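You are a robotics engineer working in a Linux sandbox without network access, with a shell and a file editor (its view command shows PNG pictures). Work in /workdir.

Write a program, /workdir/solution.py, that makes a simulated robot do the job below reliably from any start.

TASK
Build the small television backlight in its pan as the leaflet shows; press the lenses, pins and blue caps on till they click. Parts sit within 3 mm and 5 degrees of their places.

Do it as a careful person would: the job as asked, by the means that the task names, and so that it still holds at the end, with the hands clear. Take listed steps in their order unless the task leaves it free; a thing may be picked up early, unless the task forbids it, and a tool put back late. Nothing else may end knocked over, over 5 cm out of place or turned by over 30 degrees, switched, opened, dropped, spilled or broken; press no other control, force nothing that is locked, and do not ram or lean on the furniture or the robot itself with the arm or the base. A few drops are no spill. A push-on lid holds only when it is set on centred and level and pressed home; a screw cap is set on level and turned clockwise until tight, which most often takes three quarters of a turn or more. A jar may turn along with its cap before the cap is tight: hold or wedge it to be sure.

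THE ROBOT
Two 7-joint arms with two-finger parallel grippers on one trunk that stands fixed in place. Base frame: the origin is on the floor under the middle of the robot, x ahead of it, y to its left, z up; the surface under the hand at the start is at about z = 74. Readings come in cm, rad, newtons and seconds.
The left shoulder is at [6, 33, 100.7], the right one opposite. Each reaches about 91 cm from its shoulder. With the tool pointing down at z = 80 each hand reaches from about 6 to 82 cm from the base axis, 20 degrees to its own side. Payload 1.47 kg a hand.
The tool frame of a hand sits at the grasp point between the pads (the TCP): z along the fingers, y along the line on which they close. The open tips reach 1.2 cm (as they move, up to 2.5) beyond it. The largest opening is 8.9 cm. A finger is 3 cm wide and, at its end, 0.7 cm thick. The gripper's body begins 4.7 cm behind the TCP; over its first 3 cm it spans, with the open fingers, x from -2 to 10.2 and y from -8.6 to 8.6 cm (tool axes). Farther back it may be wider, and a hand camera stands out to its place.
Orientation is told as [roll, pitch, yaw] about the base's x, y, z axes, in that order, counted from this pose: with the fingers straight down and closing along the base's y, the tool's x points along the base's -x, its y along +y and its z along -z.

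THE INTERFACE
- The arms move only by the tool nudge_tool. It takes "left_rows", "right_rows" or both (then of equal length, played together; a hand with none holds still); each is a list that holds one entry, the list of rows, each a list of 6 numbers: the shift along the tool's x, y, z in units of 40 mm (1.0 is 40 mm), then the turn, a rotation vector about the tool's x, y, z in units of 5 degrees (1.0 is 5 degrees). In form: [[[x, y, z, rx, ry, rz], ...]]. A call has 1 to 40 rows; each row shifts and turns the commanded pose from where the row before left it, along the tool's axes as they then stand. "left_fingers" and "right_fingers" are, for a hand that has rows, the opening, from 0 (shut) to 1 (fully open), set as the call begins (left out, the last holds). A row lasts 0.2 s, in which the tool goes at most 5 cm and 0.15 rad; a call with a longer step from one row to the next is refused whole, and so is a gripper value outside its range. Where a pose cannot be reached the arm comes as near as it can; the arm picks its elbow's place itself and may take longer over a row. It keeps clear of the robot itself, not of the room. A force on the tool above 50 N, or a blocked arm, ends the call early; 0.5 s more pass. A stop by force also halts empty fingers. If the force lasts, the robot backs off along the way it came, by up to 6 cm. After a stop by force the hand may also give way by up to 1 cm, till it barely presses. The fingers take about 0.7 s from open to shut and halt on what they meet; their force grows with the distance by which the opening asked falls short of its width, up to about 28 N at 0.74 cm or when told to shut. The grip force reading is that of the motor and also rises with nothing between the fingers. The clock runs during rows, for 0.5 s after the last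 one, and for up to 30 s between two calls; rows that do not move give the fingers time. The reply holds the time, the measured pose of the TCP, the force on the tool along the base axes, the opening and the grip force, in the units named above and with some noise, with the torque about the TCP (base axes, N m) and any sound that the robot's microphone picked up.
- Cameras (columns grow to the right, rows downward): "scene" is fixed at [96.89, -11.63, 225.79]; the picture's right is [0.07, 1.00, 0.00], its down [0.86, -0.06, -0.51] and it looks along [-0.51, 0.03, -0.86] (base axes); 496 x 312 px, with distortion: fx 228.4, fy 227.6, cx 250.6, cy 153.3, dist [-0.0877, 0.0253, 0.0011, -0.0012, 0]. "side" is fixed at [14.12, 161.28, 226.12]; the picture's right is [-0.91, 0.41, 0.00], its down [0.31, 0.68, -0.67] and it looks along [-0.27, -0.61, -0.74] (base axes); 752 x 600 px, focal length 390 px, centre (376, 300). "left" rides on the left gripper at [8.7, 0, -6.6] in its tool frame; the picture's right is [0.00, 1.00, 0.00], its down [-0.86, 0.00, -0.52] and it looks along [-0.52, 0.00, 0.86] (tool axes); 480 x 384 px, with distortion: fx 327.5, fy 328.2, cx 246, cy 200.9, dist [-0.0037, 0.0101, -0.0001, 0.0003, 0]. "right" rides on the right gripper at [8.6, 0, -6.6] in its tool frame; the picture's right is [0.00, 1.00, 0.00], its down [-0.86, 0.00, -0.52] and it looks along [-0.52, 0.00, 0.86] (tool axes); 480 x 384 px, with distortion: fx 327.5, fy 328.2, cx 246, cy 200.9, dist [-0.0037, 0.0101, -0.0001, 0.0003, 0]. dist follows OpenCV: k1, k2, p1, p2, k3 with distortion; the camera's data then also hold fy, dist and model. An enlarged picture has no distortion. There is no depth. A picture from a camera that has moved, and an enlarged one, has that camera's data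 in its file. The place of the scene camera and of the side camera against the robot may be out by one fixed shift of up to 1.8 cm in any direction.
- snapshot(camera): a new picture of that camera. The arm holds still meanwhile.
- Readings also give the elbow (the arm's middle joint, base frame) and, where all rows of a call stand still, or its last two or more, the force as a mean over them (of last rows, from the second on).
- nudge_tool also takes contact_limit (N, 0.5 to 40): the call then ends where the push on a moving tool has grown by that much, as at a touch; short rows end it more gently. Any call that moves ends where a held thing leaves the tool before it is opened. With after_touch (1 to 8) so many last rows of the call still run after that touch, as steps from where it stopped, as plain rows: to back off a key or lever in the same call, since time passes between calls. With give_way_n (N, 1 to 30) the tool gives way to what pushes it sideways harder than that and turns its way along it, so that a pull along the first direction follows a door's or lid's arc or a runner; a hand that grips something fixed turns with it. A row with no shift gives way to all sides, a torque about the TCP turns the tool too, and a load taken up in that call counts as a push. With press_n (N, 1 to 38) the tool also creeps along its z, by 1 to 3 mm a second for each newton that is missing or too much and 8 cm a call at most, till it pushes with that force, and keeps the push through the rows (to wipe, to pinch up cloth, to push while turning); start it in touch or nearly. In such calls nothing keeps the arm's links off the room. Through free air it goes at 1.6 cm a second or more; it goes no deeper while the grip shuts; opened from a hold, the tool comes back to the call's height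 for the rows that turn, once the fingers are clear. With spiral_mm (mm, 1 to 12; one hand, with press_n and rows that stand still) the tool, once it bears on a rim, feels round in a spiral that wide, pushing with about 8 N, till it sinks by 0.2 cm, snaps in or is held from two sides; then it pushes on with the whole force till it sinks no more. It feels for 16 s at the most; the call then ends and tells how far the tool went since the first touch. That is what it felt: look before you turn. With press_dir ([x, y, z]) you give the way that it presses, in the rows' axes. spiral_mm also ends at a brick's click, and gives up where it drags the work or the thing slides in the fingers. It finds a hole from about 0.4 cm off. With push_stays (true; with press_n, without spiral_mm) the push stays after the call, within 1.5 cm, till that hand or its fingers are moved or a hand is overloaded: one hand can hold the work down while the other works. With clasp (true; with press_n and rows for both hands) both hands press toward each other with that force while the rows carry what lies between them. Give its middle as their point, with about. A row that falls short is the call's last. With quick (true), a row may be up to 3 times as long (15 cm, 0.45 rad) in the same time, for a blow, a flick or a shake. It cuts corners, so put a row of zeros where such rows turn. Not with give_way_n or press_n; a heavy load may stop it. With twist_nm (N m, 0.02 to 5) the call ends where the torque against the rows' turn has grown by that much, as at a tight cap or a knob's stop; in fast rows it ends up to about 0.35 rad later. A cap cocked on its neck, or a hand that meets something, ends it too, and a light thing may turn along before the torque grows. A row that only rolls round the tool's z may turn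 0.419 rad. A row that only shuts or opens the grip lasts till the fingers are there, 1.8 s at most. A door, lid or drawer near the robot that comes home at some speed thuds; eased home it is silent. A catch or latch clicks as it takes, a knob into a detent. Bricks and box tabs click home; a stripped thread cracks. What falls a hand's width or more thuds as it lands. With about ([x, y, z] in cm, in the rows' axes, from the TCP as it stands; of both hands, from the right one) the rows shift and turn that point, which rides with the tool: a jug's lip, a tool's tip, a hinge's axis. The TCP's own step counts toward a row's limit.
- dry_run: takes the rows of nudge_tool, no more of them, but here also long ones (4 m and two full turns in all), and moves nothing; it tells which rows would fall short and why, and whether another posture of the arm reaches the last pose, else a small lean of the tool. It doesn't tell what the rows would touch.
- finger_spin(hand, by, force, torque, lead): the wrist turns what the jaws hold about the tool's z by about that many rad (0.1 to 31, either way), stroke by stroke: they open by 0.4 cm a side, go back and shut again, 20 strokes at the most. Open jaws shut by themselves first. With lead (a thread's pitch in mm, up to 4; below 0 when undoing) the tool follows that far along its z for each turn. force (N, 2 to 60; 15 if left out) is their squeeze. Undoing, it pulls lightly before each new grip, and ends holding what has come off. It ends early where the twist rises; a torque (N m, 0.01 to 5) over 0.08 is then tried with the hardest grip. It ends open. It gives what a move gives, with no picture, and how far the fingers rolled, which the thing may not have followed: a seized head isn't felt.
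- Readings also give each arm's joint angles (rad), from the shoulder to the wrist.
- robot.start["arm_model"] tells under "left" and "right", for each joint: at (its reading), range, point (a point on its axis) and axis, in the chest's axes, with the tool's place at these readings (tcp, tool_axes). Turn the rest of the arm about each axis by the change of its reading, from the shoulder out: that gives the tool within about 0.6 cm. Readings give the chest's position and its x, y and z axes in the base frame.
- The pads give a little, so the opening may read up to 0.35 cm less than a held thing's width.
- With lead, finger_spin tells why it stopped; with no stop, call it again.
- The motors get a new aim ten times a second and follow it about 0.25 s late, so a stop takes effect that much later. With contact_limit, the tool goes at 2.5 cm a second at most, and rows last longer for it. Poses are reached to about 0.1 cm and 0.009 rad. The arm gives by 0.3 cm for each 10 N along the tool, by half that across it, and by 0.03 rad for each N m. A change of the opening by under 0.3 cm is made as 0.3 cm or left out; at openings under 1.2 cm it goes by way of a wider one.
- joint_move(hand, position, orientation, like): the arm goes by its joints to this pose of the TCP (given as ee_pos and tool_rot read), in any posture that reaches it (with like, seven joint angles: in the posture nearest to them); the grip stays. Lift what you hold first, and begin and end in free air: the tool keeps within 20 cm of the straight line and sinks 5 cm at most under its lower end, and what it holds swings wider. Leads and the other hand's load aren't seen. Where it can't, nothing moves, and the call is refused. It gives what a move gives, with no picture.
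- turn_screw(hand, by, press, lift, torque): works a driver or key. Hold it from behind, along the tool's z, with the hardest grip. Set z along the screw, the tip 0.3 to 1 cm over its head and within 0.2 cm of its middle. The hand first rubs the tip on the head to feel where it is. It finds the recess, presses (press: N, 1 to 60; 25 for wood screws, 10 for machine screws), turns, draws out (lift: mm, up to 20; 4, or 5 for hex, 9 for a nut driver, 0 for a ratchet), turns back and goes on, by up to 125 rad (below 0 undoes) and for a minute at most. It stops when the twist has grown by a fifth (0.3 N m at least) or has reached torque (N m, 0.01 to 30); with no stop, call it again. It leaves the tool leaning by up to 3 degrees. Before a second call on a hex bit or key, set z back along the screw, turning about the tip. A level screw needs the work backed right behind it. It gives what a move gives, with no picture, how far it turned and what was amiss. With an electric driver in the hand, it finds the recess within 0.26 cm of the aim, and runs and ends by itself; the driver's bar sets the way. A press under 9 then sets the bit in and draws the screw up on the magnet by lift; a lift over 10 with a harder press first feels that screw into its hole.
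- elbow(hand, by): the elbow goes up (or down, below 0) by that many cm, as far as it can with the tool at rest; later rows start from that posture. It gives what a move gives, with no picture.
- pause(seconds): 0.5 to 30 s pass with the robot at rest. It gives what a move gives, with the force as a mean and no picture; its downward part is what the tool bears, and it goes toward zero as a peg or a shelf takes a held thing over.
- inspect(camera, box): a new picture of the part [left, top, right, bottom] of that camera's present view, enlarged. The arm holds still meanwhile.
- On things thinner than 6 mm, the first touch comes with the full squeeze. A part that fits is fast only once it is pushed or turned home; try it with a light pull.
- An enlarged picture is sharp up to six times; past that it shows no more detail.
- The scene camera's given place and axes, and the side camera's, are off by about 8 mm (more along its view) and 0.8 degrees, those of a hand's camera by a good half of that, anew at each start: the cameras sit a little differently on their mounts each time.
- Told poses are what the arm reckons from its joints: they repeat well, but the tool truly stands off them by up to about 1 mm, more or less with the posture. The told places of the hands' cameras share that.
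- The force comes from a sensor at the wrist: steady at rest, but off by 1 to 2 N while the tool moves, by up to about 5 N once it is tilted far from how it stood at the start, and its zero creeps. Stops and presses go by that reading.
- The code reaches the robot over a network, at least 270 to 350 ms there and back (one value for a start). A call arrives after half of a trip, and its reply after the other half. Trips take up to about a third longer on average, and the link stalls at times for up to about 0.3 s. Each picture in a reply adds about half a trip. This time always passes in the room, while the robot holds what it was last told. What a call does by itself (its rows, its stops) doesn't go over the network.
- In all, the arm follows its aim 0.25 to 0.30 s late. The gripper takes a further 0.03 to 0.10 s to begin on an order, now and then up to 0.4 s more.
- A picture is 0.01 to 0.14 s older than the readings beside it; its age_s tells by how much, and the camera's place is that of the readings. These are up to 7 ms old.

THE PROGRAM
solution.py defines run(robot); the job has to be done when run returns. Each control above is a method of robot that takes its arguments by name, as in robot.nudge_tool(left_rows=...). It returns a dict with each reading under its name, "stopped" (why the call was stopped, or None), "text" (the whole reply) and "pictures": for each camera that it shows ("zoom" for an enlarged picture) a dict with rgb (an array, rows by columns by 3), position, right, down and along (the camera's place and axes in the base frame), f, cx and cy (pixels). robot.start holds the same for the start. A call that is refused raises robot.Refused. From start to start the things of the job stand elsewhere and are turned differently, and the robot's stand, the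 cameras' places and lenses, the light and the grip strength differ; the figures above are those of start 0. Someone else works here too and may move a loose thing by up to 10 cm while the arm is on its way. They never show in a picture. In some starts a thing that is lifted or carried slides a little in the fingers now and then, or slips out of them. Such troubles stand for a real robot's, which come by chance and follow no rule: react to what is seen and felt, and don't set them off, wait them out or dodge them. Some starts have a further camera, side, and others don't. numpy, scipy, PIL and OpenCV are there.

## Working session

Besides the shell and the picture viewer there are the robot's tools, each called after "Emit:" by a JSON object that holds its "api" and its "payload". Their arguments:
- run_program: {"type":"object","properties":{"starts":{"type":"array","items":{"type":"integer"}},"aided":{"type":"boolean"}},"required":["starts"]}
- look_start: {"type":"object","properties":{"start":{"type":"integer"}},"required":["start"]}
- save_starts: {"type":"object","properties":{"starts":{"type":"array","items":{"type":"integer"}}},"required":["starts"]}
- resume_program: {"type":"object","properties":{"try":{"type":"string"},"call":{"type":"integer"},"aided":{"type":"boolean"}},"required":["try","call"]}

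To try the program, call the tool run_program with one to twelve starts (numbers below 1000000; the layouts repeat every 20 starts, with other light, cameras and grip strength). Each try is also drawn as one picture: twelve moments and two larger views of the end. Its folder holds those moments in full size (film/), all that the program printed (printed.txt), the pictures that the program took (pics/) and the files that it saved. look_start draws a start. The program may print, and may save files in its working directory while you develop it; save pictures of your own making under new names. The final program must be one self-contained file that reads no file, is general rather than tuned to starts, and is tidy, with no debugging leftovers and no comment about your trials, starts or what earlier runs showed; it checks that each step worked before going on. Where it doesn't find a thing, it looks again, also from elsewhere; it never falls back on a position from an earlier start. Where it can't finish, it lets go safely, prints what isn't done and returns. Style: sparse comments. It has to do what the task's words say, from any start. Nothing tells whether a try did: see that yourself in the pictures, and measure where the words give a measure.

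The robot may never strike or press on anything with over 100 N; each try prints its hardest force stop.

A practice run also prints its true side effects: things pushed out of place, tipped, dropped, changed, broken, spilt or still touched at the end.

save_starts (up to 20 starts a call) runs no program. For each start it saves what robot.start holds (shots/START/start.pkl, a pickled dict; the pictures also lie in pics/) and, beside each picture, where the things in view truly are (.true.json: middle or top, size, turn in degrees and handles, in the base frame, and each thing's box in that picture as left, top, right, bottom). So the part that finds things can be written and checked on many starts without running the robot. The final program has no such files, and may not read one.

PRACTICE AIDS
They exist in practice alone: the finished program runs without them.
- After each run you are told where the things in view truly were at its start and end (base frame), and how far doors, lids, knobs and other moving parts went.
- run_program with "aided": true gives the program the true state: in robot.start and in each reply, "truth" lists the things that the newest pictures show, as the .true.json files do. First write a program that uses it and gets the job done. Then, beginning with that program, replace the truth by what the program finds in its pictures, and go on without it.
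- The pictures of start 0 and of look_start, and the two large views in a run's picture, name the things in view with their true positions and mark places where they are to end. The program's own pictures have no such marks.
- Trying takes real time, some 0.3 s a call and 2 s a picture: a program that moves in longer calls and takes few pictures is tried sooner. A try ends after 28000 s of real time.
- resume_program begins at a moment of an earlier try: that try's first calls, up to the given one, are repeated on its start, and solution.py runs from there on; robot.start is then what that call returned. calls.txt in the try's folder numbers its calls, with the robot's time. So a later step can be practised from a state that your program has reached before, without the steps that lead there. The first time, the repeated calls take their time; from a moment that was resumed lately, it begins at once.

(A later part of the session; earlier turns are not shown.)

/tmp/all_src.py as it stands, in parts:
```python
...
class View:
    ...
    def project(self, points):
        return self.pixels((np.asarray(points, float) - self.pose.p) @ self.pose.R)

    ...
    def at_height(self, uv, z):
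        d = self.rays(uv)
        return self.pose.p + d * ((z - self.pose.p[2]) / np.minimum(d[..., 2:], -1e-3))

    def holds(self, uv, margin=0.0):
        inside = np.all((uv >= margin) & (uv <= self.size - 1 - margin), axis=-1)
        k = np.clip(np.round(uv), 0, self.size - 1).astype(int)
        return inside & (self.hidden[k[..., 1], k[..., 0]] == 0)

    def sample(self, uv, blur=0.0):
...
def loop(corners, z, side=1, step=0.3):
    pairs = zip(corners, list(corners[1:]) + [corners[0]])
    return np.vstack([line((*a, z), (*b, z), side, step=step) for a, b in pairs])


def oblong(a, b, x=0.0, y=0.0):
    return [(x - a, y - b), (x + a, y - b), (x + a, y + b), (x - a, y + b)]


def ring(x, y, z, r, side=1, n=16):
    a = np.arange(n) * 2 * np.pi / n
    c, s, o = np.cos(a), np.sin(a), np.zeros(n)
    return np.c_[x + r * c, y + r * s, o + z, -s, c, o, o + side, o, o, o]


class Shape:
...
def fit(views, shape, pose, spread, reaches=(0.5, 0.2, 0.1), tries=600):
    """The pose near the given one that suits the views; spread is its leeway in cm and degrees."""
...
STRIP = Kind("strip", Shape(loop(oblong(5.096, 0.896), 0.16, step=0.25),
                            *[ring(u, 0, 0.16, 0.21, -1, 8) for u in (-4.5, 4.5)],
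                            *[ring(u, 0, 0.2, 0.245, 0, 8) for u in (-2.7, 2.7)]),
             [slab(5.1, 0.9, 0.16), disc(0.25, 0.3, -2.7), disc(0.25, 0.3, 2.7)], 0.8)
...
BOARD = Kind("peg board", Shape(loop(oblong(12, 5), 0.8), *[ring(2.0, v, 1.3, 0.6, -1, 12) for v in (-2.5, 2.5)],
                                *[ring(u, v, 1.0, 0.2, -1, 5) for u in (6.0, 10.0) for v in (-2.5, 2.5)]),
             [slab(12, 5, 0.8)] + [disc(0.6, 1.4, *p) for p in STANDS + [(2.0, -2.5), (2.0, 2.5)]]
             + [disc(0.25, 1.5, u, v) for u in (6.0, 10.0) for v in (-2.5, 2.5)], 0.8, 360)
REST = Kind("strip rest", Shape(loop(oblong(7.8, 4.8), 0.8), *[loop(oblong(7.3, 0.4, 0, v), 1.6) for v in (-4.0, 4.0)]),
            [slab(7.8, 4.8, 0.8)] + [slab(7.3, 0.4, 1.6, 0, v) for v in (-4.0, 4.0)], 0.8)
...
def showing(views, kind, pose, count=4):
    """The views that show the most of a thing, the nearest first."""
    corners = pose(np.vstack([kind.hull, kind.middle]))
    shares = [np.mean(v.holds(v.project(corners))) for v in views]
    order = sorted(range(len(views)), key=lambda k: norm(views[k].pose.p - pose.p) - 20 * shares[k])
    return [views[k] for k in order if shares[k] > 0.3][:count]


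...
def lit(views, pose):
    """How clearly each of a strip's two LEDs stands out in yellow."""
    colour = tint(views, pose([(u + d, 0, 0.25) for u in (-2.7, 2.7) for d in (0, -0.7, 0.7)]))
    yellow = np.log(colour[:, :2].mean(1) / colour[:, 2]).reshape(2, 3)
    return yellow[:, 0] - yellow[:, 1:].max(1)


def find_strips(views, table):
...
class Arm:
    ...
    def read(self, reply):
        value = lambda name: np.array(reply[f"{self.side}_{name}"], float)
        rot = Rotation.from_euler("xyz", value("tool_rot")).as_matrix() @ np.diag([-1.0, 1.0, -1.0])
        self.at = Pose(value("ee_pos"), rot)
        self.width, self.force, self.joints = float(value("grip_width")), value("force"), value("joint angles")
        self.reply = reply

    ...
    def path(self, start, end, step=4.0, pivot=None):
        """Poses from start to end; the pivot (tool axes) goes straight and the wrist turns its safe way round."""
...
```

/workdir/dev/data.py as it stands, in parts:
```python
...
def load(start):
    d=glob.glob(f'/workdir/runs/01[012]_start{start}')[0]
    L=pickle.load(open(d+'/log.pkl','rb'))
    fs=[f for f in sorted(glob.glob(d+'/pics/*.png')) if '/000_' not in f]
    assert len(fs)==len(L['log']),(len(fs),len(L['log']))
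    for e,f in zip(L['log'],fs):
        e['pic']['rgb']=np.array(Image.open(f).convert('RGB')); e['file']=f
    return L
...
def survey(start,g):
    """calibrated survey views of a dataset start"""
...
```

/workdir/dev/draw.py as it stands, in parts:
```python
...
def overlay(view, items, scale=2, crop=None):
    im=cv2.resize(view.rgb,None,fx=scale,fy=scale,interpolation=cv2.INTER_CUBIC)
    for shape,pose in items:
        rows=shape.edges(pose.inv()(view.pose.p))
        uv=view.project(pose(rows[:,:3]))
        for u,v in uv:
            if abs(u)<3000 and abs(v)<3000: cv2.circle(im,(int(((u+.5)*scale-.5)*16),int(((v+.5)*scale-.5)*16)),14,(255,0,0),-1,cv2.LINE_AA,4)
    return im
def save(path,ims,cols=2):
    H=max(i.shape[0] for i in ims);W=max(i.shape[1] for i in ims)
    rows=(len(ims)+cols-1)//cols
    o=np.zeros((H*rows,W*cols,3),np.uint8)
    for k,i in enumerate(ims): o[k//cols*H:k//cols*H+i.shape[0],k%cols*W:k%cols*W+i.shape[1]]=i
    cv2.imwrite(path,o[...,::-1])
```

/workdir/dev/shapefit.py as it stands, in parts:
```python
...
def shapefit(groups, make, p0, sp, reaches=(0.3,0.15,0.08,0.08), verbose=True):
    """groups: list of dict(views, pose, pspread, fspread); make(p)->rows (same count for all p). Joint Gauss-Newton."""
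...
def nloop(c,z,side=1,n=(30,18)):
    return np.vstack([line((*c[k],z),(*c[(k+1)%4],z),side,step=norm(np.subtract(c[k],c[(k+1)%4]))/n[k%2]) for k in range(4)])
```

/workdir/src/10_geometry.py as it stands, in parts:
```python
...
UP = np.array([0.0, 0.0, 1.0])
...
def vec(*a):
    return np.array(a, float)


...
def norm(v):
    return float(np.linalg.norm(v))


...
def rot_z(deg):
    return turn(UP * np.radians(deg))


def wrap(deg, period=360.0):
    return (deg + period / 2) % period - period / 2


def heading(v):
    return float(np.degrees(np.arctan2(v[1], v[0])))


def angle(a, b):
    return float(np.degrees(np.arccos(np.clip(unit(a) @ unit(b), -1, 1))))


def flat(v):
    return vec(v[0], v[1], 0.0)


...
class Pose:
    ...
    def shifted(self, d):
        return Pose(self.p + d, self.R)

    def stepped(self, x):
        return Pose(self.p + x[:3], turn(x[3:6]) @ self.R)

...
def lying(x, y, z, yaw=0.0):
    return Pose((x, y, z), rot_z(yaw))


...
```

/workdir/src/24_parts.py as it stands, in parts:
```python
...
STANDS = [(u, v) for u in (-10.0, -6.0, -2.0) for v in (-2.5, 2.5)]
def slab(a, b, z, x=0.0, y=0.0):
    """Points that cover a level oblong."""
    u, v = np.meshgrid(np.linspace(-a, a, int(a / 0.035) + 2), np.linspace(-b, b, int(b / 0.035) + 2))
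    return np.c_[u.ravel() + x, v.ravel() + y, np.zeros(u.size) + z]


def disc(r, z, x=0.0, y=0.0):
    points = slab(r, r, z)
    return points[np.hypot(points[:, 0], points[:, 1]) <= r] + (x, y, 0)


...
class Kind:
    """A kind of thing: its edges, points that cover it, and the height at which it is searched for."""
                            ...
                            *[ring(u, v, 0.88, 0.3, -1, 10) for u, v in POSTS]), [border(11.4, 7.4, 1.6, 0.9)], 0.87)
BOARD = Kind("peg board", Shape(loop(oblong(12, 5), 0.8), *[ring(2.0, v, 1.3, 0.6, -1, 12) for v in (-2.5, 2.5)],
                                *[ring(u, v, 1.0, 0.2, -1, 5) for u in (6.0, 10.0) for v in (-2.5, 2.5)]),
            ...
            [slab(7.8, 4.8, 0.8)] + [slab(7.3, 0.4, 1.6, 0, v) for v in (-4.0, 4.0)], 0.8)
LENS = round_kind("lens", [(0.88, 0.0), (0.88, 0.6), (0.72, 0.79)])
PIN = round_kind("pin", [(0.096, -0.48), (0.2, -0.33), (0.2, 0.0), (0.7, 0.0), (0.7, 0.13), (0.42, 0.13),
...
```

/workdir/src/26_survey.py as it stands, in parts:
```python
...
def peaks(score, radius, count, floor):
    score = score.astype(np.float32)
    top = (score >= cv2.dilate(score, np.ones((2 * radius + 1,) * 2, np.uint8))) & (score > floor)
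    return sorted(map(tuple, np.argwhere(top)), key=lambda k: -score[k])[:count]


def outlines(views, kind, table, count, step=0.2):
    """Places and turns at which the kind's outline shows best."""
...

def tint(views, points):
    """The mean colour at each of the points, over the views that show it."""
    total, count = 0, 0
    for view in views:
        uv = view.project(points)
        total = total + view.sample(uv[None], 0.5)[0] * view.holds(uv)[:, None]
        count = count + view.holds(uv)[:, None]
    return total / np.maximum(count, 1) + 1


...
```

```bash
cd /workdir; cat > dev/boardfit.py <<'E'
from shapefit import *
g=globals(); LG=pickle.load(open('dev/large.pkl','rb'))
gb=[];gr=[]
for s in (20,21,25,26,27,30,33,35):
    V,T=survey(s,g); V=[v for v in V if v.tag=='survey']
    for v in V: v.told=v.pose
    for k,G in((BOARD,gb),(REST,gr)):
        P=Pose(*LG[s][k.name]); P=lying(P.p[0],P.p[1],74.05,P.yaw)
        G.append(dict(views=showing(V,k,P),pose=P,ps=[.5,.5,0,0,0,.03],fs=[0]*6,s=s))
    print(s,[ (Pose(*LG[s][k.name]).p.round(2),round(Pose(*LG[s][k.name]).yaw,1)) for k in (BOARD,REST)])
mk=lambda p:np.vstack([nloop(oblong(p[0],p[1]),p[2])]+[ring(p[3],v*p[4],p[5],p[6],-1,12) for v in(-1,1)]+[ring(u,v*p[4],p[9],p[10],-1,6) for u in (p[7],p[8]) for v in(-1,1)])
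p,e=shapefit(gb,mk,[12,5,.8,2,2.5,1.3,.6,6,10,1,.2],[.5,.5,.3,.5,.2,.3,.2,.5,.5,.3,.05],(.6,.4,.3,.2,.12,.1));print(e)
ims=[overlay(G['views'][0],[(Shape(mk(p)),G['pose'].stepped(G['x'][:6]))],1.5) for G in gb[:2]]
mk=lambda p:np.vstack([nloop(oblong(p[0],p[1]),p[2])]+[nloop(oblong(p[3],p[4],0,v*p[5]),p[6],n=(30,2)) for v in(-1,1)])
p,e=shapefit(gr,mk,[7.8,4.8,.8,7.3,.4,4,1.6],[.5,.5,.3,.5,.2,.3,.2],(.5,.4,.3,.2,.12,.1));print(e)
ims+=[overlay(G['views'][0],[(Shape(mk(p)),G['pose'].stepped(G['x'][:6]))],1.5) for G in gr[:2]]
save('out/m.png',ims,2)
E
python3 dev/boardfit.py
```

```text
20 [(array([56.23,  9.51, 73.84]), -90.0), (array([ 54.11, -18.43,  74.07]), 82.0)]
21 [(array([51.01,  9.5 , 73.76]), -90.0), (array([ 49.98, -20.33,  74.24]), 99.2)]
25 [(array([56.05, 14.44, 73.9 ]), -90.0), (array([ 54.28, -10.84,  74.1 ]), 89.9)]
26 [(array([55.99, -0.98, 73.9 ]), -90.1), (array([ 53.56, -26.61,  74.01]), 88.0)]
27 [(array([56.01, -0.5 , 73.89]), -90.0), (array([ 54.24, -25.81,  74.  ]), 90.0)]
30 [(array([58.14, 15.65, 73.95]), -84.4), (array([ 54.34, -10.86,  74.05]), 89.9)]
33 [(array([61.25, 13.91, 74.07]), -90.1), (array([ 59.67, -14.13,  73.88]), 90.2)]
35 [(array([51.92, 20.43, 73.83]), -89.3), (array([47.38, -5.33, 74.34]), 91.4)]
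0.6 [12.333  4.975  0.723  1.97   2.496  1.171  0.622  5.944  9.954  0.954  0.206] 1.471
0.4 [12.436  4.965  0.785  1.986  2.498  1.121  0.648  5.947  9.976  0.94   0.202] 0.829
0.3 [12.446  4.966  0.784  1.99   2.497  1.105  0.651  5.953  9.979  0.94   0.202] 0.49
0.2 [12.45   4.966  0.778  1.995  2.497  1.097  0.65   5.969  9.979  0.954  0.2  ] 0.425
0.12 [12.452  4.966  0.775  1.998  2.497  1.09   0.648  5.977  9.98   0.957  0.199] 0.383
0.1 [12.454  4.966  0.772  1.999  2.497  1.085  0.647  5.98   9.982  0.959  0.199] 0.381
[0.003 0.002 0.007 0.005 0.003 0.011 0.003 0.007 0.007 0.012 0.003]
0.5 [7.944 4.934 0.66  7.455 0.358 3.999 1.526] 1.188
0.4 [7.962 4.956 0.692 7.473 0.357 4.    1.508] 0.462
0.3 [7.962 4.956 0.697 7.469 0.356 4.001 1.503] 0.379
0.2 [7.961 4.957 0.695 7.458 0.356 4.002 1.496] 0.352
0.12 [7.96  4.957 0.691 7.45  0.357 4.002 1.491] 0.331
0.1 [7.96  4.957 0.691 7.447 0.357 4.002 1.489] 0.329
[0.003 0.002 0.007 0.007 0.001 0.002 0.008]
```

View /workdir/out/m.png

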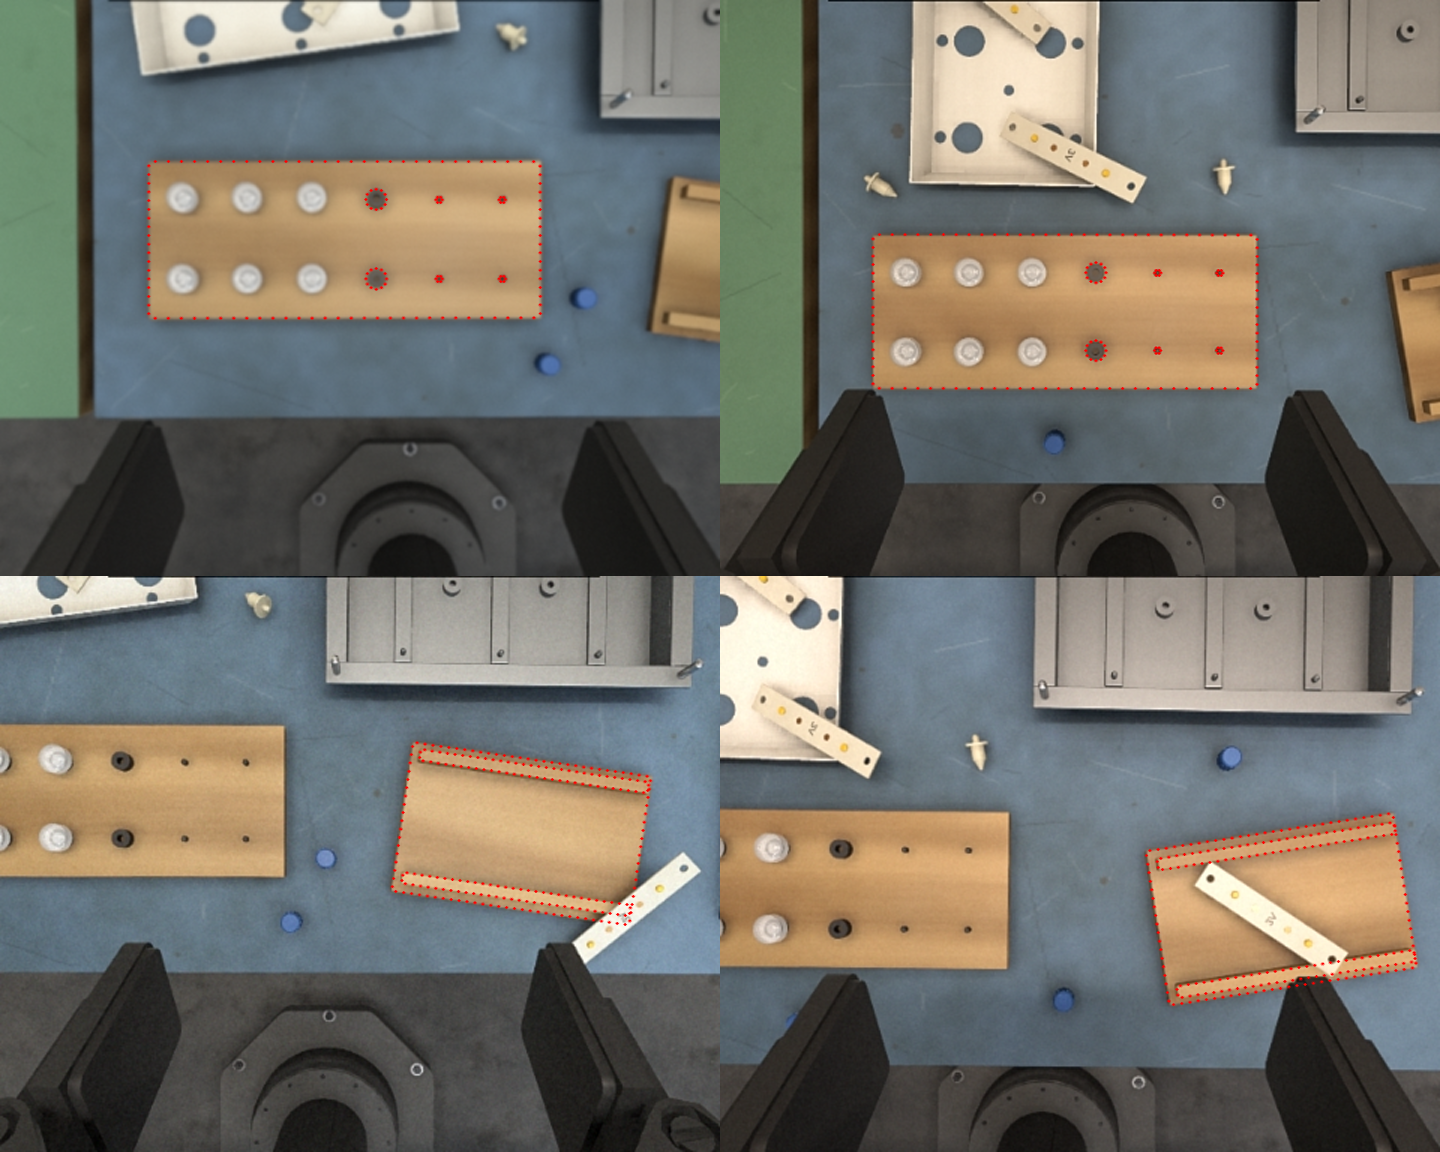

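```bash
cd /workdir; python3 - <<'E'
import re
s=open('src/24_parts.py').read()
a=s.index('BOARD = Kind'); b=s.index('LENS = round_kind')
s=s[:a]+'''BOARD = Kind("peg board", Shape(loop(oblong(12.46, 4.97), 0.78), *[ring(2.0, v, 1.1, 0.65, -1, 12) for v in (-2.5, 2.5)],
                                *[ring(u, v, 0.96, 0.2, -1, 5) for u in (6.0, 10.0) for v in (-2.5, 2.5)]),
             [slab(12.5, 5, 0.8)] + [disc(0.65, 1.4, *p) for p in STANDS + [(2.0, -2.5), (2.0, 2.5)]]
             + [disc(0.2, 1.5, u, v) for u in (6.0, 10.0) for v in (-2.5, 2.5)], 0.8, 360)
REST = Kind("strip rest", Shape(loop(oblong(7.96, 4.96), 0.72), *[loop(oblong(7.46, 0.36, 0, v), 1.52) for v in (-4.0, 4.0)]),
            [slab(8, 5, 0.8)] + [slab(7.5, 0.37, 1.6, 0, v) for v in (-4.0, 4.0)], 0.8)
'''+s[b:]
open('src/24_parts.py','w').write(s)
E
cat > dev/t_strips.py <<'E'
from shapefit import *
import time,sys
g=globals(); out={}
for s in map(int,sys.argv[1:]):
    V,T=survey(s,g); V=[v for v in V if v.tag=='survey']; t0=time.time()
    F=find_strips(V,74.04); T=[t for t in T if 'strip' in t['name']]
    print(s,round(time.time()-t0,1),'ntrue',len(T))
    for P in F:
        t=min(T,key=lambda t:norm(P.p[:2]-t['centre'][:2]))
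        print('    ',(P.p-74*UP).round(1),'sc %.2f'%P.score,P.lit.round(2),'tilt %.0f'%angle(P.axis,UP),'err',(P(vec(0,0,.15))-t['centre']).round(2) if norm(P.p[:2]-t['centre'][:2])<2 else '--', 'tt',round(t.get('tilt',0)) if 'tilt' in t else '')
E
python3 - <<'E'
import sys; sys.path.insert(0,'/workdir/dev')
from data import *
print(load(20)['truth'][1])
E
(python3 dev/t_strips.py $(seq 20 29) > /tmp/a.txt &  python3 dev/t_strips.py $(seq 30 39) > /tmp/b.txt; wait); cat /tmp/a.txt /tmp/b.txt
```

```text
{'name': 'short light strip', 'centre': [48.6, -25.0, 75.7], 'size': [1.8, 10.2, 0.3], 'yaw': 49.0, 'tilt': 20, 'foot_top_z': [74.0, 77.5]}
20 2.7 ntrue 4
     [ 48.7 -24.9   1.7] sc 0.98 [0.68 0.61] tilt 19 err [0.09 0.09 0.09] tt 20
     [ 47.4 -43.4   0.5] sc 0.83 [0.47 0.53] tilt 25 err [-0.01 -0.06 -0.17] tt 28
     [ 47.2 -41.5  -0.2] sc 0.62 [0.29 0.06] tilt 24 err [-0.15  1.78 -0.91] tt 28
21 2.7 ntrue 4
     [ 49.4 -19.5   1.6] sc 0.98 [0.64 0.53] tilt 0 err [-0.1  -0.08 -0.03] tt 0
     [61.   9.1  1.2] sc 0.79 [0.79 0.71] tilt 14 err [-0.05  0.01 -0.18] tt 15
     [72.2 14.9  0.9] sc 0.77 [0.7  0.76] tilt 12 err [-0.09 -0.04 -0.15] tt 11
22 2.4 ntrue 4
     [80.1 -9.1  0.1] sc 0.93 [0.48 0.52] tilt 1 err [0.12 0.04 0.09] tt 0
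     [ 53.4 -35.2   0.6] sc 0.93 [0.42 0.52] tilt 7 err [ 0.11  0.07 -0.03] tt 7
     [ 54.3 -15.    0.8] sc 0.92 [0.47 0.47] tilt 2 err [ 0.13  0.06 -0.08] tt 0
23 2.9 ntrue 4
     [ 57.7 -36.1  -0. ] sc 0.96 [0.52 0.59] tilt 1 err [-0.07 -0.01 -0.09] tt 0
     [53.5 -8.9  1.4] sc 0.95 [0.79 0.67] tilt 7 err [-0.07  0.   -0.06] tt 7
24 2.8 ntrue 4
     [ 59.9 -37.2   0.6] sc 0.96 [0.48 0.47] tilt 7 err [-0.01  0.    0.05] tt 7
     [66.6 21.5  1.4] sc 0.80 [0.71 0.65] tilt 20 err [-0.07 -0.14 -0.04] tt 21
     [ 52.7 -24.1  -0. ] sc 0.67 [0.24 0.32] tilt 2 err [-0.01  0.1  -0.49] tt 29
25 2.8 ntrue 4
     [ 57.1 -34.1  -0. ] sc 0.96 [0.56 0.59] tilt 2 err [-0.04  0.05 -0.07] tt 0
     [ 47.4 -32.4  -0. ] sc 0.95 [0.69 0.7 ] tilt 0 err [-0.08  0.07 -0.06] tt 0
     [70.3 13.5  1.3] sc 0.69 [0.8  0.78] tilt 13 err [-0.11 -0.    0.02] tt 13
     [ 47.7 -33.8   1.8] sc 0.68 [-0.21  0.52] tilt 14 err [ 0.17 -1.34  1.76] tt 0
26 2.7 ntrue 3
     [ 50.5 -16.9   0.4] sc 0.98 [0.56 0.7 ] tilt 11 err [-0.07 -0.03 -0.03] tt 13
     [ 47.4 -37.8   0. ] sc 0.97 [0.65 0.62] tilt 2 err [-0.06  0.06 -0.04] tt 0
     [76.3 -5.5  1.7] sc 0.95 [0.78 0.82] tilt 0 err [-0.11  0.06 -0.03] tt 0
     [ 52.2 -17.3   0.5] sc 0.66 [0.24 0.05] tilt 12 err [ 1.64 -0.51  0.06] tt 13
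27 2.7 ntrue 3
     [ 54.2 -55.2  -0. ] sc 0.96 [0.45 0.26] tilt 1 err [-0.11  0.05 -0.08] tt 0
     [ 52.2 -39.    0.9] sc 0.95 [0.44 0.45] tilt 0 err [-0.09  0.06  0.  ] tt 1
     [ 70.3 -10.3   0.1] sc 0.85 [0.47 0.63] tilt 0 err [-0.1  -0.05  0.02] tt 0
28 2.7 ntrue 3
     [ 65.4 -56.5   0.4] sc 0.92 [0.54 0.47] tilt 5 err [-0.04  0.06 -0.03] tt 5
     [ 63.2 -17.3   1.2] sc 0.87 [0.67 0.65] tilt 27 err [ 0.02  0.03 -0.06] tt 27
     [ 67.  -53.1   0.5] sc 0.79 [0.47 0.6 ] tilt 8 err [-0.03  0.07 -0.04] tt 6
     [ 62.9 -19.    1.2] sc 0.57 [0.17 0.08] tilt 29 err [-0.26 -1.7  -0.03] tt 27
29 2.6 ntrue 4
     [ 56.7 -40.8   0. ] sc 0.97 [0.46 0.67] tilt 5 err [-0.02  0.01 -0.03] tt 5
     [50.   2.5  0.7] sc 0.97 [0.61 0.68] tilt 7 err [-0.04  0.02  0.05] tt 7
     [ 55.6 -37.2  -0. ] sc 0.90 [0.46 0.59] tilt 0 err [-0.05  0.   -0.09] tt 0
30 2.7 ntrue 3
     [ 49.6 -24.9   0.6] sc 0.97 [0.51 0.59] tilt 16 err [-0.06  0.   -0.06] tt 17
     [ 51.8 -33.2   0.6] sc 0.97 [0.47 0.62] tilt 7 err [-0.04  0.07  0.02] tt 6
     [ 59.5 -44.    0.9] sc 0.92 [0.58 0.55] tilt 2 err [-0.05  0.04 -0.08] tt 0
31 2.8 ntrue 3
     [73.8  8.4  1. ] sc 0.91 [0.62 0.66] tilt 14 err [ 0.09  0.01 -0.1 ] tt 15
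     [58.6  4.1  0.5] sc 0.80 [0.6  0.66] tilt 15 err [ 0.07 -0.01 -0.14] tt 11
     [58.6  5.5  0.5] sc 0.65 [0.6  0.65] tilt 7 err [ 0.03  0.03 -0.18] tt 9
32 2.8 ntrue 3
     [ 56.4 -26.4  -0.1] sc 0.96 [0.42 0.51] tilt 0 err [-0.05  0.01 -0.17] tt 0
     [52.5 -8.1  1.4] sc 0.95 [0.58 0.69] tilt 7 err [-0.05  0.    0.05] tt 8
     [57.2 -0.2  1.3] sc 0.94 [0.53 0.5 ] tilt 5 err [-0.    0.    0.06] tt 5
     [58.5 -5.4  1.8] sc 0.42 [-0.24  0.53] tilt 6 err -- tt 5
33 2.9 ntrue 3
     [ 63.8 -39.9   0.8] sc 0.97 [0.57 0.56] tilt 2 err [-0.07  0.1  -0.14] tt 0
     [52.3 12.8  0. ] sc 0.94 [0.46 0.45] tilt 2 err [ 0.15 -0.12 -0.02] tt 0
     [ 59.7 -19.1   0.7] sc 0.93 [0.52 0.54] tilt 3 err [-0.09  0.01 -0.11] tt 0
34 2.8 ntrue 3
     [ 51.3 -51.8   0.8] sc 0.95 [0.34 0.62] tilt 3 err [-0.01  0.05 -0.17] tt 0
     [ 51.6 -34.8   0.6] sc 0.95 [0.52 0.65] tilt 8 err [ 0.02  0.09 -0.05] tt 10
     [ 55.4 -38.7   0.4] sc 0.94 [0.54 0.47] tilt 5 err [ 0.03  0.09 -0.05] tt 5
35 2.8 ntrue 4
     [ 55.6 -27.4  -0.1] sc 0.96 [0.46 0.57] tilt 1 err [-0.02  0.08 -0.12] tt 0
     [57.7 27.1  0.5] sc 0.95 [0.74 0.71] tilt 18 err [0.04 0.01 0.02] tt 21
     [ 45.1 -11.5   1.2] sc 0.95 [0.63 0.74] tilt 14 err [-0.   -0.   -0.03] tt 17
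     [44.6 -9.9  1. ] sc 0.71 [ 0.2  -0.03] tilt 13 err [-0.46  1.59 -0.25] tt 17
     [57.5 28.9  0.5] sc 0.67 [0.01 0.13] tilt 18 err [-0.13  1.79  0.07] tt 21
36 2.8 ntrue 4
     [ 48.8 -25.3  -0. ] sc 0.97 [0.5  0.56] tilt 0 err [ 0.02  0.05 -0.08] tt 0
     [64.2  7.  -0. ] sc 0.86 [0.38 0.44] tilt 0 err [-0.04 -0.22 -0.09] tt 0
37 2.7 ntrue 4
     [73.9  5.6  0. ] sc 0.92 [0.54 0.54] tilt 0 err [ 0.03  0.02 -0.01] tt 0
     [ 47.  -24.3   1.4] sc 0.89 [0.45 0.5 ] tilt 22 err [ 0.03  0.16 -0.04] tt 25
     [ 48.3 -46.7  -0.9] sc 0.79 [-0.03  0.45] tilt 9 err [-0.18  0.04 -0.91] tt 0
38 2.6 ntrue 3
     [ 47.8 -21.8  -0. ] sc 0.96 [0.54 0.71] tilt 1 err [-0.11  0.01 -0.05] tt 0
     [46.6 -1.8  0.9] sc 0.80 [0.21 0.49] tilt 10 err [ 0.14 -0.05  0.82] tt 0
     [ 54.8 -20.    1.3] sc 0.68 [0.54 0.56] tilt 21 err [-0.07  0.05 -0.05] tt 37
     [45.6 -7.1  0.9] sc 0.33 [-0.    0.24] tilt 8 err -- tt 0
39 2.6 ntrue 4
     [ 45.2 -56.5   0.8] sc 0.96 [0.64 0.7 ] tilt 2 err [-0.05  0.02 -0.12] tt 0
     [ 50.4 -53.    0.4] sc 0.96 [0.49 0.59] tilt 6 err [-0.05  0.09 -0.13] tt 6
     [ 68.6 -10.2   1.2] sc 0.82 [0.56 0.61] tilt 12 err [0.05 0.01 0.08] tt 12
     [ 45.6 -58.1   1.3] sc 0.62 [-0.17  0.15] tilt 2 err [ 0.26 -1.62  0.33] tt 0
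```

```bash
cd /workdir; python3 - <<'E'
s=open('src/26_survey.py').read()
a=s.index('def tint(')
s=s[:a]+'''YELLOW, BLUE, WHITE = vec(0.5, 0.5, -1.0), vec(-1.0, 0.0, 1.0), vec(0.55, 0.0, 0.45)


def spots(view, hue, radius, z, floor, spare=0):
    """Pixels that stand out in this hue against a ring round them, of which so many twelfths may be alike."""
    scale = view.f[0] / norm(view.at_height(view.c, z) - view.pose.p)
    shrink = min(1.0, 10.0 / (radius * scale))
    image = cv2.resize(view.rgb, None, fx=shrink, fy=shrink, interpolation=cv2.INTER_AREA)
    r = radius * scale * shrink
    field = cv2.GaussianBlur(np.log(image.astype(np.float32) + 10) @ np.float32(hue), (0, 0), 0.17 * r)
    pad, (h, w) = int(r) + 1, field.shape
    wide = np.pad(field, pad, mode="edge")
    offsets = [np.round(pad + r * vec(np.cos(a), np.sin(a))).astype(int) for a in np.arange(12) * np.pi / 6]
    excess = field - np.sort([wide[i:i + h, j:j + w] for i, j in offsets], axis=0)[-1 - spare]
    score = cv2.GaussianBlur(np.maximum(excess, 0), (0, 0), 0.2 * r)
    found = [((vec(j, i) + 0.5) / shrink - 0.5, float(score[i, j])) for i, j in peaks(score, int(0.4 * r), 60, floor)]
    return [(uv, strength) for uv, strength in found if view.holds(uv, 2)]


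def tint(views, points, hue):
    """The mean hue at each of the points, over the views that show it."""
    total, count = 0, 0
    for view in views:
        uv = view.project(points)
        total = total + np.log(view.sample(uv[None], 0.5)[0] + 10) @ hue * view.holds(uv)
        count = count + view.holds(uv)
    return np.where(count > 0, total / np.maximum(count, 1), np.nan)


def lit(views, pose):
    """How many of a strip's two LEDs stand out in yellow."""
    yellow = tint(views, pose([(u + d, 0, 0.25) for u in (-2.7, 2.7) for d in (0, -0.7, 0.7)]), YELLOW).reshape(2, 3)
    return int(np.sum(yellow[:, 0] - np.fmax(yellow[:, 1], yellow[:, 2]) > 0.2))


def led_pairs(views, table):
    guesses = []
    for view in views:
        leds = [(view.at_height(uv, table + 1.0), s) for uv, s in spots(view, YELLOW, 0.55, table + 1.0, 0.15, 1)]
        for k, (a, first) in enumerate(leds):
            for b, second in leds[:k]:
                if 4.2 < norm(b - a) < 6.2:
                    guess = Pose((a + b) / 2, rot_z(heading(b - a)))
                    guess.score, guess.view = min(first, second), view
                    guesses.append(guess)
    return distinct(guesses, 0.6, 8)


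def find_strips(views, table):
    guesses = led_pairs(views, table)
    for guess in outlines(views, STRIP, table, 12):
        guess = guess.shifted(STRIP.level * UP)
        guesses += [guess] if showing(views, STRIP, guess) else []
    found = []
    for guess in guesses:
        near = showing(views, STRIP, guess, 3) or [guess.view]
        source, fits = getattr(guess, "view", near[0]), []
        for z in (0.0, 0.7, 1.5):
            p = source.at_height(source.project(guess.p), table + z + 0.2) - 0.2 * UP
            pose = fit(near, STRIP.shape, Pose(p, guess.R), (0.3, 0.3, 0.4, 10, 10, 3), (0.7, 0.35, 0.2, 0.12))
            pose.lit = lit(near, pose)
            if pose.lit and pose.p[2] > table - 0.4 and pose.score > 0.7 - 0.2 * pose.lit:
                pose.score += 0.3 * (pose.lit - 2)
                fits.append(pose)
        found += fits
    sure = distinct([pose for pose in found if pose.lit == 2], 1.0, 15)
    return distinct(sure + [p for p in found if all(norm(flat(p.p - q.p)) > 2.2 for q in sure)], 1.0, 15)


def distinct(poses, apart, turned=180):
    kept = []
    for pose in sorted(poses, key=lambda p: -p.score):
        if all(norm(flat(pose.p - q.p)) > apart or abs(wrap(pose.yaw - q.yaw, 180)) > turned for q in kept):
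            kept.append(pose)
    return kept
'''
open('src/26_survey.py','w').write(s)
s=open('dev/t_strips.py').read()
s=s.replace("P.lit.round(2)","P.lit").replace("if 'strip' in t['name']","if 'light strip' in t['name']")
s=s.replace("""        print('    ',""","""        if P.lit==2 and P.score>.5 and norm(P(vec(0,0,.15))-t['centre'])<.3 and abs(angle(P.axis,UP)-t['tilt'])<6: print('   ok %.2f'%P.score,end=''); continue
        print('\\n    ',""").replace("print(s,round(time.time()-t0,1),'ntrue',len(T))","print('\\n',s,round(time.time()-t0,1),'ntrue',len(T),end='')").replace("else '')\n","else '',end='')\n")
open('dev/t_strips.py','w').write(s)
E
(python3 dev/t_strips.py $(seq 20 29) > /tmp/a.txt &  python3 dev/t_strips.py $(seq 30 39) > /tmp/b.txt; wait); cat /tmp/a.txt /tmp/b.txt
```

```text
 20 2.2 ntrue 3   ok 0.98   ok 0.83
     [74.7  8.6  0.3] sc 0.33 2 tilt 3 err [0.06 0.03 0.14] tt 0
 21 2.2 ntrue 3   ok 0.98   ok 0.79   ok 0.77
 22 1.9 ntrue 3   ok 0.94   ok 0.93   ok 0.92
 23 2.5 ntrue 3   ok 0.96   ok 0.95
 24 2.2 ntrue 3   ok 0.96   ok 0.80
     [ 52.7 -24.1  -0. ] sc 0.67 2 tilt 3 err [-0.01  0.1  -0.49] tt 29
 25 2.4 ntrue 3   ok 0.96   ok 0.95   ok 0.69
 26 2.2 ntrue 3   ok 0.98   ok 0.97   ok 0.95
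 27 2.3 ntrue 3   ok 0.96   ok 0.95   ok 0.85
 28 2.5 ntrue 3   ok 0.92   ok 0.87   ok 0.79
 29 3.3 ntrue 3   ok 0.97   ok 0.97   ok 0.90
 30 2.1 ntrue 3   ok 0.97   ok 0.97   ok 0.92
 31 2.6 ntrue 3   ok 0.91   ok 0.80   ok 0.65
 32 2.4 ntrue 3   ok 0.96   ok 0.95   ok 0.94
 33 2.3 ntrue 3   ok 0.97   ok 0.94   ok 0.93
 34 2.4 ntrue 3   ok 0.95   ok 0.95   ok 0.94
 35 2.2 ntrue 3   ok 0.96   ok 0.95   ok 0.95
 36 2.9 ntrue 3   ok 0.97   ok 0.86
     [72.5  6.4  0.6] sc 0.54 2 tilt 20 err [-0.01 -0.24  0.15] tt 3
 37 2.2 ntrue 3   ok 0.92   ok 0.89
     [ 48.7 -45.9   1.3] sc 0.51 2 tilt 7 err [0.19 0.81 1.28] tt 0
 38 2.7 ntrue 3   ok 0.96
     [46.6 -1.8  0.9] sc 0.80 2 tilt 10 err [ 0.14 -0.05  0.83] tt 0
     [ 54.8 -20.    1.3] sc 0.68 2 tilt 21 err [-0.07  0.05 -0.05] tt 37
 39 2.2 ntrue 3   ok 0.96   ok 0.96   ok 0.82
```

View /workdir/out/mos23.png

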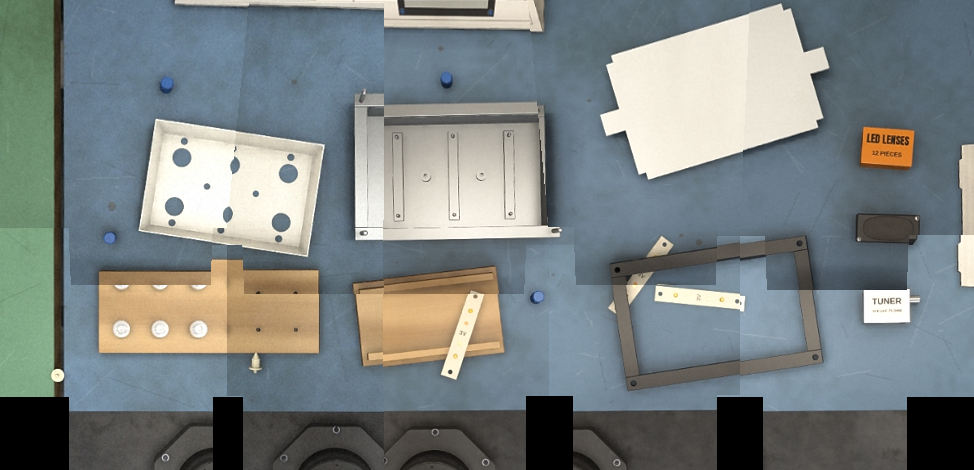

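```bash
cd /workdir; ls shots/3 shots/3/pics; grep -A16 '== 3$' alltruth.txt; python3 - <<'E'
from PIL import Image
im=Image.open('/workdir/shots/3/pics/000_side.png'); print(im.size)
a=Image.open('/workdir/shots/3/pics/000_scene.png').crop((150,60,350,200)).resize((1000,700),Image.BICUBIC); a.save('/workdir/out/m1.png')
E
```

```text
shots/3:
pics
start.pkl

shots/3/pics:
000_left.json
000_left.png
000_left.true.json
000_right.json
000_right.png
000_right.true.json
000_scene.json
000_scene.png
000_scene.true.json
000_side.json
000_side.png
000_side.true.json
== 3
   small backlight pan [71.7, -7.8, 76.3] -90.0 0 [74.0, 78.7]
   short light strip [53.6, -8.9, 75.6] -109.0 7 [74.8, 76.4]
   short light strip [57.8, -36.1, 74.2] -6.0 0 [74.0, 74.3]
   short light strip [60.2, -29.3, 74.2] -127.0 0 [74.0, 74.3]
   small white reflector [69.8, 17.1, 74.9] -98.0 0 [74.0, 75.7]
   small diffuser [80.7, -38.1, 76.1] -74.0 0 [76.0, 76.2]
   black panel frame [56.0, -38.0, 74.6] 98.0 1 [74.0, 75.3]
   support pin [48.6, 36.6, 73.5] 146.0 180 [72.4, 74.6]
   support pin [50.1, 13.8, 74.8] 131.0 83 [73.8, 75.7]
   blue push cap [64.7, 30.8, 74.6] 180.0 0 [74.0, 75.2]
   lenses [[53.6, 29.5, 75.8], [53.6, 25.5, 75.8], [53.6, 21.5, 75.8], [58.6, 29.5, 75.8], [58.6, 25.5, 75.8], [58.6, 21.5, 75.8]]
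== 4
   small backlight pan [71.3, -10.1, 76.3] -85.0 0 [74.0, 78.7]
   short light strip [66.7, 21.6, 75.6] 145.0 21 [74.1, 77.1]
   short light strip [59.9, -37.2, 74.7] 133.0 7 [74.0, 75.5]
   short light strip [52.7, -24.2, 74.6] 96.0 29 [74.0, 75.2]
(752, 600)
```

```bash
cd /workdir; cat > dev/t_spots.py <<'E'
from shapefit import *
import time,sys
g=globals(); LG=pickle.load(open('dev/large.pkl','rb'))
ims=[]
for s in map(int,sys.argv[1:]):
    V,T=survey(s,g); V=[v for v in V if v.tag=='survey']; t0=time.time()
    for name,hue,rad,fl,sp in(('pin',WHITE,1.6,.2,3),('cap',BLUE,1.2,.2,3),('lens',WHITE,1.6,.2,3)):
        C=[]
        for v in V:
            for uv,st in spots(v,hue,rad,74.6,fl,sp):
                P=Pose(v.at_height(uv,74.6 if name!='lens' else 76)); P.score=st; C.append(P)
        D=distinct(C,.8)
        tt=[t for t in T if name in t['name'] and 'box' not in t['name']]
        print(s,name,len(D),[ (lambda k:(k,round(D[k].score,2),round(norm(D[k].p[:2]-t['centre'][:2]),1)))(int(np.argmin([norm(P.p[:2]-t['centre'][:2]) for P in D]))) for t in tt], [round(P.score,2) for P in D[3:7]] if name=='cap' else '')
E
python3 dev/t_spots.py 20 23 24 27 31 34 38
```

```text
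20 pin 43 [(39, 0.21, 0.2), (30, 0.25, 0.2)] 
20 cap 23 [(2, 0.4, 0.1), (3, 0.35, 0.2), (1, 0.47, 0.5), (0, 0.49, 0.2)] [0.35, 0.33, 0.32, 0.32]
20 lens 35 [(20, 0.27, 0.1), (22, 0.26, 0.1), (17, 0.31, 0.1), (13, 0.34, 0.1), (2, 0.42, 0.1), (1, 0.42, 0.1)] 
23 pin 40 [(18, 0.3, 0.1), (15, 0.32, 0.5)] 
23 cap 21 [(2, 0.43, 0.1), (0, 0.49, 0.1), (1, 0.48, 0.3), (3, 0.37, 0.4)] [0.37, 0.33, 0.32, 0.32]
23 lens 45 [(27, 0.28, 4.1), (27, 0.28, 0.1), (32, 0.25, 0.1), (8, 0.38, 0.1), (12, 0.33, 0.2), (7, 0.38, 0.4)] 
24 pin 40 [(36, 0.21, 13.3), (23, 0.28, 0.1)] 
24 cap 21 [(0, 0.49, 0.3), (2, 0.44, 0.1), (1, 0.49, 0.2), (3, 0.35, 0.3)] [0.35, 0.32, 0.32, 0.32]
24 lens 31 [(14, 0.3, 0.1), (23, 0.26, 0.1), (12, 0.31, 0.2), (8, 0.35, 0.1), (13, 0.31, 0.2), (4, 0.41, 0.1)] 
27 pin 47 [(32, 0.27, 0.3), (27, 0.29, 0.1)] 
27 cap 19 [(2, 0.49, 0.3), (4, 0.47, 0.1), (0, 1.08, 0.4)] [0.49, 0.47, 0.34, 0.33]
27 lens 45 [(16, 0.33, 0.1), (33, 0.27, 0.1), (34, 0.27, 0.1), (12, 0.36, 0.2), (25, 0.29, 0.2), (4, 0.44, 0.1)] 
31 pin 35 [(13, 0.28, 0.1), (34, 0.2, 0.2)] 
31 cap 21 [(3, 0.34, 0.0), (0, 0.5, 0.3), (2, 0.39, 0.5), (1, 0.43, 0.3)] [0.34, 0.32, 0.32, 0.32]
31 lens 30 [(14, 0.28, 0.0), (21, 0.25, 0.1), (22, 0.25, 0.1), (8, 0.32, 0.2), (15, 0.28, 0.2), (25, 0.24, 0.1)] 
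34 pin 38 [(33, 0.23, 0.1), (13, 0.33, 0.1)] 
34 cap 23 [(1, 0.49, 0.2), (0, 0.5, 0.3), (2, 0.49, 0.4)] [0.37, 0.37, 0.37, 0.34]
34 lens 32 [(21, 0.28, 0.1), (1, 0.43, 0.1), (4, 0.41, 0.1), (7, 0.36, 0.1), (13, 0.32, 0.1), (16, 0.3, 0.1)] 
38 pin 40 [(31, 0.22, 2.0), (22, 0.28, 0.1)] 
38 cap 24 [(2, 0.46, 0.3), (0, 0.52, 0.4), (1, 0.49, 0.5)] [0.46, 0.32, 0.32, 0.32]
38 lens 35 [(19, 0.29, 0.1), (26, 0.26, 0.1), (30, 0.23, 0.1), (13, 0.35, 0.1), (17, 0.31, 0.1), (7, 0.41, 0.1)] 
```

```bash
cd /workdir; python3 -c "
import numpy,cv2,scipy,sys,time;print(numpy.__version__,cv2.__version__,scipy.__version__,sys.version)
import numpy as np
z=np.zeros((640,1320),np.float32);i=np.random.randint(0,600,300000);j=np.random.randint(0,600,300000);h=np.random.rand(300000).astype(np.float32)
t=time.time();np.maximum.at(z,(i,j),h);print(time.time()-t)
import pickle;S=pickle.load(open('shots/0/start.pkl','rb'));m=S['arm_model']['right']
for k in m: print(k,np.round(m[k],2).tolist())
print(S.keys());print(S['text'][:1500])
"; cat dev/p_ramp.py; cat runs/014_start14/printed.txt | head -60; sed -n 1,8p runs/014_start14/calls.txt
```

```text
2.3.5 4.12.0 1.16.1 3.13.15 (main, Aug  5 2026, 12:25:43) [GCC 15.3.0]
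0.0074040889739990234
at [1.46, -0.33, -0.91, 2.16, -0.28, 1.2, -2.47]
range [[-3.05, 3.05], [-2.02, 2.06], [-3.05, 3.05], [-0.05, 3.16], [-3.05, 3.05], [-1.66, 3.11], [-3.05, 3.05]]
point [[6.0, -33.0, 0.0], [6.0, -33.0, 0.0], [4.93, -42.36, 27.74], [9.4, -39.82, 28.77], [37.79, -19.92, 23.18], [37.79, -19.92, 23.18], [43.74, -15.18, 13.49]]
axis [[0.0, 0.0, 1.0], [-0.99, 0.11, 0.0], [-0.04, -0.32, 0.95], [-0.52, 0.81, 0.25], [0.73, 0.58, -0.37], [-0.62, 0.78, 0.0], [0.0, 0.0, -1.0]]
np.set_printoptions(precision=3,suppress=True,linewidth=160)
def run(robot):
    a=Arm(robot,'right'); a.unwind(Pose((46,-42,99),aim(0,25)))
    G=Pose((66,-15,82),aim(0,35)); a.move(G)
    def show(t,G): print(t,G.p-a.at.p,rotvec_of(G.R@a.at.R.T)*57.3,a.joints)
    show('arrive',G)
    a.play([],rest=10); show('rest',G)
    for k in range(1,11):
        H=G.shifted(vec(0,0.025*k,0)); a.play([H]); show('y',H)
    for k in range(1,7):
        H=G.shifted(vec(0,0.25,-0.08*k)); a.play([H]); show('z',H)
    for d in ((0,0,1),(0,0,1),(0,1,0),(0,-1,0),(1,0,0),(0,0,.3),(0,0,3)):
        a.move(G.shifted(vec(*d))); a.move(G); show(d,G)
    for st in (.05,.2):
        a.move(G.shifted(vec(0,0,1))); a.move(G,step=st); show(st,G)
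    print([k for k in a.reply if 'left' not in k and 'right' not in k])
arrive [ 0.01 -0.07  0.06] [ 0.235 -0.049 -0.156] [ 0.133  0.513  0.115  1.969 -1.257  0.19   1.407]
rest [ 0.04 -0.09  0.01] [ 0.14   0.123 -0.222] [ 0.131  0.511  0.115  1.97  -1.258  0.188  1.408]
y [ 0.04  -0.065  0.01 ] [ 0.14   0.123 -0.222] [ 0.133  0.511  0.115  1.97  -1.258  0.19   1.408]
y [ 0.04 -0.04  0.01] [ 0.14   0.123 -0.222] [ 0.133  0.511  0.115  1.97  -1.258  0.19   1.408]
y [ 0.04  -0.015  0.01 ] [ 0.14   0.123 -0.222] [ 0.133  0.511  0.115  1.97  -1.258  0.19   1.408]
y [-0.01 -0.08  0.  ] [ 0.14   0.123 -0.222] [ 0.133  0.513  0.117  1.967 -1.255  0.192  1.407]
y [-0.01  -0.045  0.   ] [ 0.14   0.123 -0.222] [ 0.133  0.513  0.117  1.967 -1.255  0.192  1.407]
y [ 0.09 -0.07  0.01] [ 0.14   0.123 -0.222] [ 0.134  0.511  0.117  1.97  -1.258  0.192  1.41 ]
y [ 0.08  -0.045  0.   ] [ 0.14   0.123 -0.222] [ 0.134  0.511  0.117  1.969 -1.258  0.192  1.41 ]
y [ 0.01 -0.11  0.01] [ 0.14   0.123 -0.222] [ 0.134  0.513  0.119  1.967 -1.255  0.194  1.408]
y [ 0.01  -0.095  0.02 ] [ 0.14   0.123 -0.222] [ 0.136  0.513  0.117  1.967 -1.255  0.194  1.408]
y [ 0.01 -0.07  0.02] [ 0.14   0.123 -0.222] [ 0.136  0.513  0.117  1.967 -1.255  0.194  1.408]
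z [ 0.   -0.07  0.03] [ 0.14   0.123 -0.107] [ 0.138  0.517  0.115  1.965 -1.26   0.192  1.414]
z [ 0.01 -0.07  0.05] [ 0.187  0.123 -0.189] [ 0.14   0.518  0.112  1.965 -1.264  0.19   1.419]
z [ 0.02 -0.07  0.07] [ 0.187  0.123 -0.189] [ 0.141  0.52   0.11   1.963 -1.269  0.188  1.422]
z [ 0.02 -0.04  0.11] [ 0.141  0.008 -0.165] [ 0.143  0.524  0.108  1.962 -1.272  0.188  1.428]
z [ 0.01 -0.05  0.  ] [ 0.187  0.123 -0.131] [ 0.143  0.522  0.108  1.962 -1.272  0.188  1.428]
z [ 0.   -0.08  0.05] [ 0.187  0.123 -0.131] [ 0.145  0.525  0.105  1.96  -1.276  0.187  1.431]
(0, 0, 1) [ 0.03 -0.07  0.04] [ 0.187  0.123 -0.189] [ 0.136  0.511  0.11   1.97  -1.258  0.187  1.41 ]
(0, 0, 1) [ 0.   -0.12  0.05] [ 0.187  0.123 -0.189] [ 0.14   0.513  0.106  1.969 -1.257  0.185  1.41 ]
(0, 1, 0) [ 0.06 -0.14  0.1 ] [ 0.094  0.065 -0.197] [ 0.141  0.513  0.106  1.97  -1.257  0.185  1.41 ]
(0, -1, 0) [ 0.04 -0.01  0.02] [ 0.188  0.008 -0.074] [ 0.141  0.511  0.105  1.97  -1.251  0.185  1.405]
(1, 0, 0) [ 0.04 -0.02  0.09] [ 0.141  0.065 -0.222] [ 0.147  0.511  0.098  1.972 -1.257  0.182  1.41 ]
(0, 0, 0.3) [ 0.05 -0.07  0.06] [ 0.187  0.123 -0.189] [ 0.145  0.511  0.099  1.97  -1.253  0.183  1.407]
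(0, 0, 3) [ 0.09 -0.07  0.08] [ 0.094  0.065 -0.255] [ 0.127  0.513  0.12   1.97  -1.269  0.19   1.417]
0.05 [ 0.02 -0.09  0.07] [ 0.187  0.066 -0.189] [ 0.129  0.513  0.119  1.969 -1.264  0.19   1.412]
0.2 [ 0.07 -0.12  0.03] [ 0.187  0.123 -0.189] [ 0.131  0.511  0.117  1.97  -1.262  0.19   1.412]
['stopped', 'text', 'time', 'chest position', 'chest axes', 'truth', 'pictures']
1 3.2 s joint_move
2 6.0 s nudge_tool
3 8.9 s nudge_tool
4 9.9 s nudge_tool
5 10.9 s nudge_tool
6 12.0 s nudge_tool
7 13.0 s nudge_tool
8 14.1 s nudge_toolTraceback (most recent call last):
  File "<string>", line 7, in <module>
    for k in m: print(k,np.round(m[k],2).tolist())
                        ~~~~~~~~^^^^^^^^
    return _wrapfunc(a, 'round', decimals=decimals, out=out)
    return _wrapit(obj, method, *args, **kwds)
    result = getattr(arr, method)(*args, **kwds)
numpy._core._exceptions._UFuncOutputCastingError: Cannot cast ufunc 'multiply' output from dtype('float64') to dtype('bool') with casting rule 'same_kind'
```

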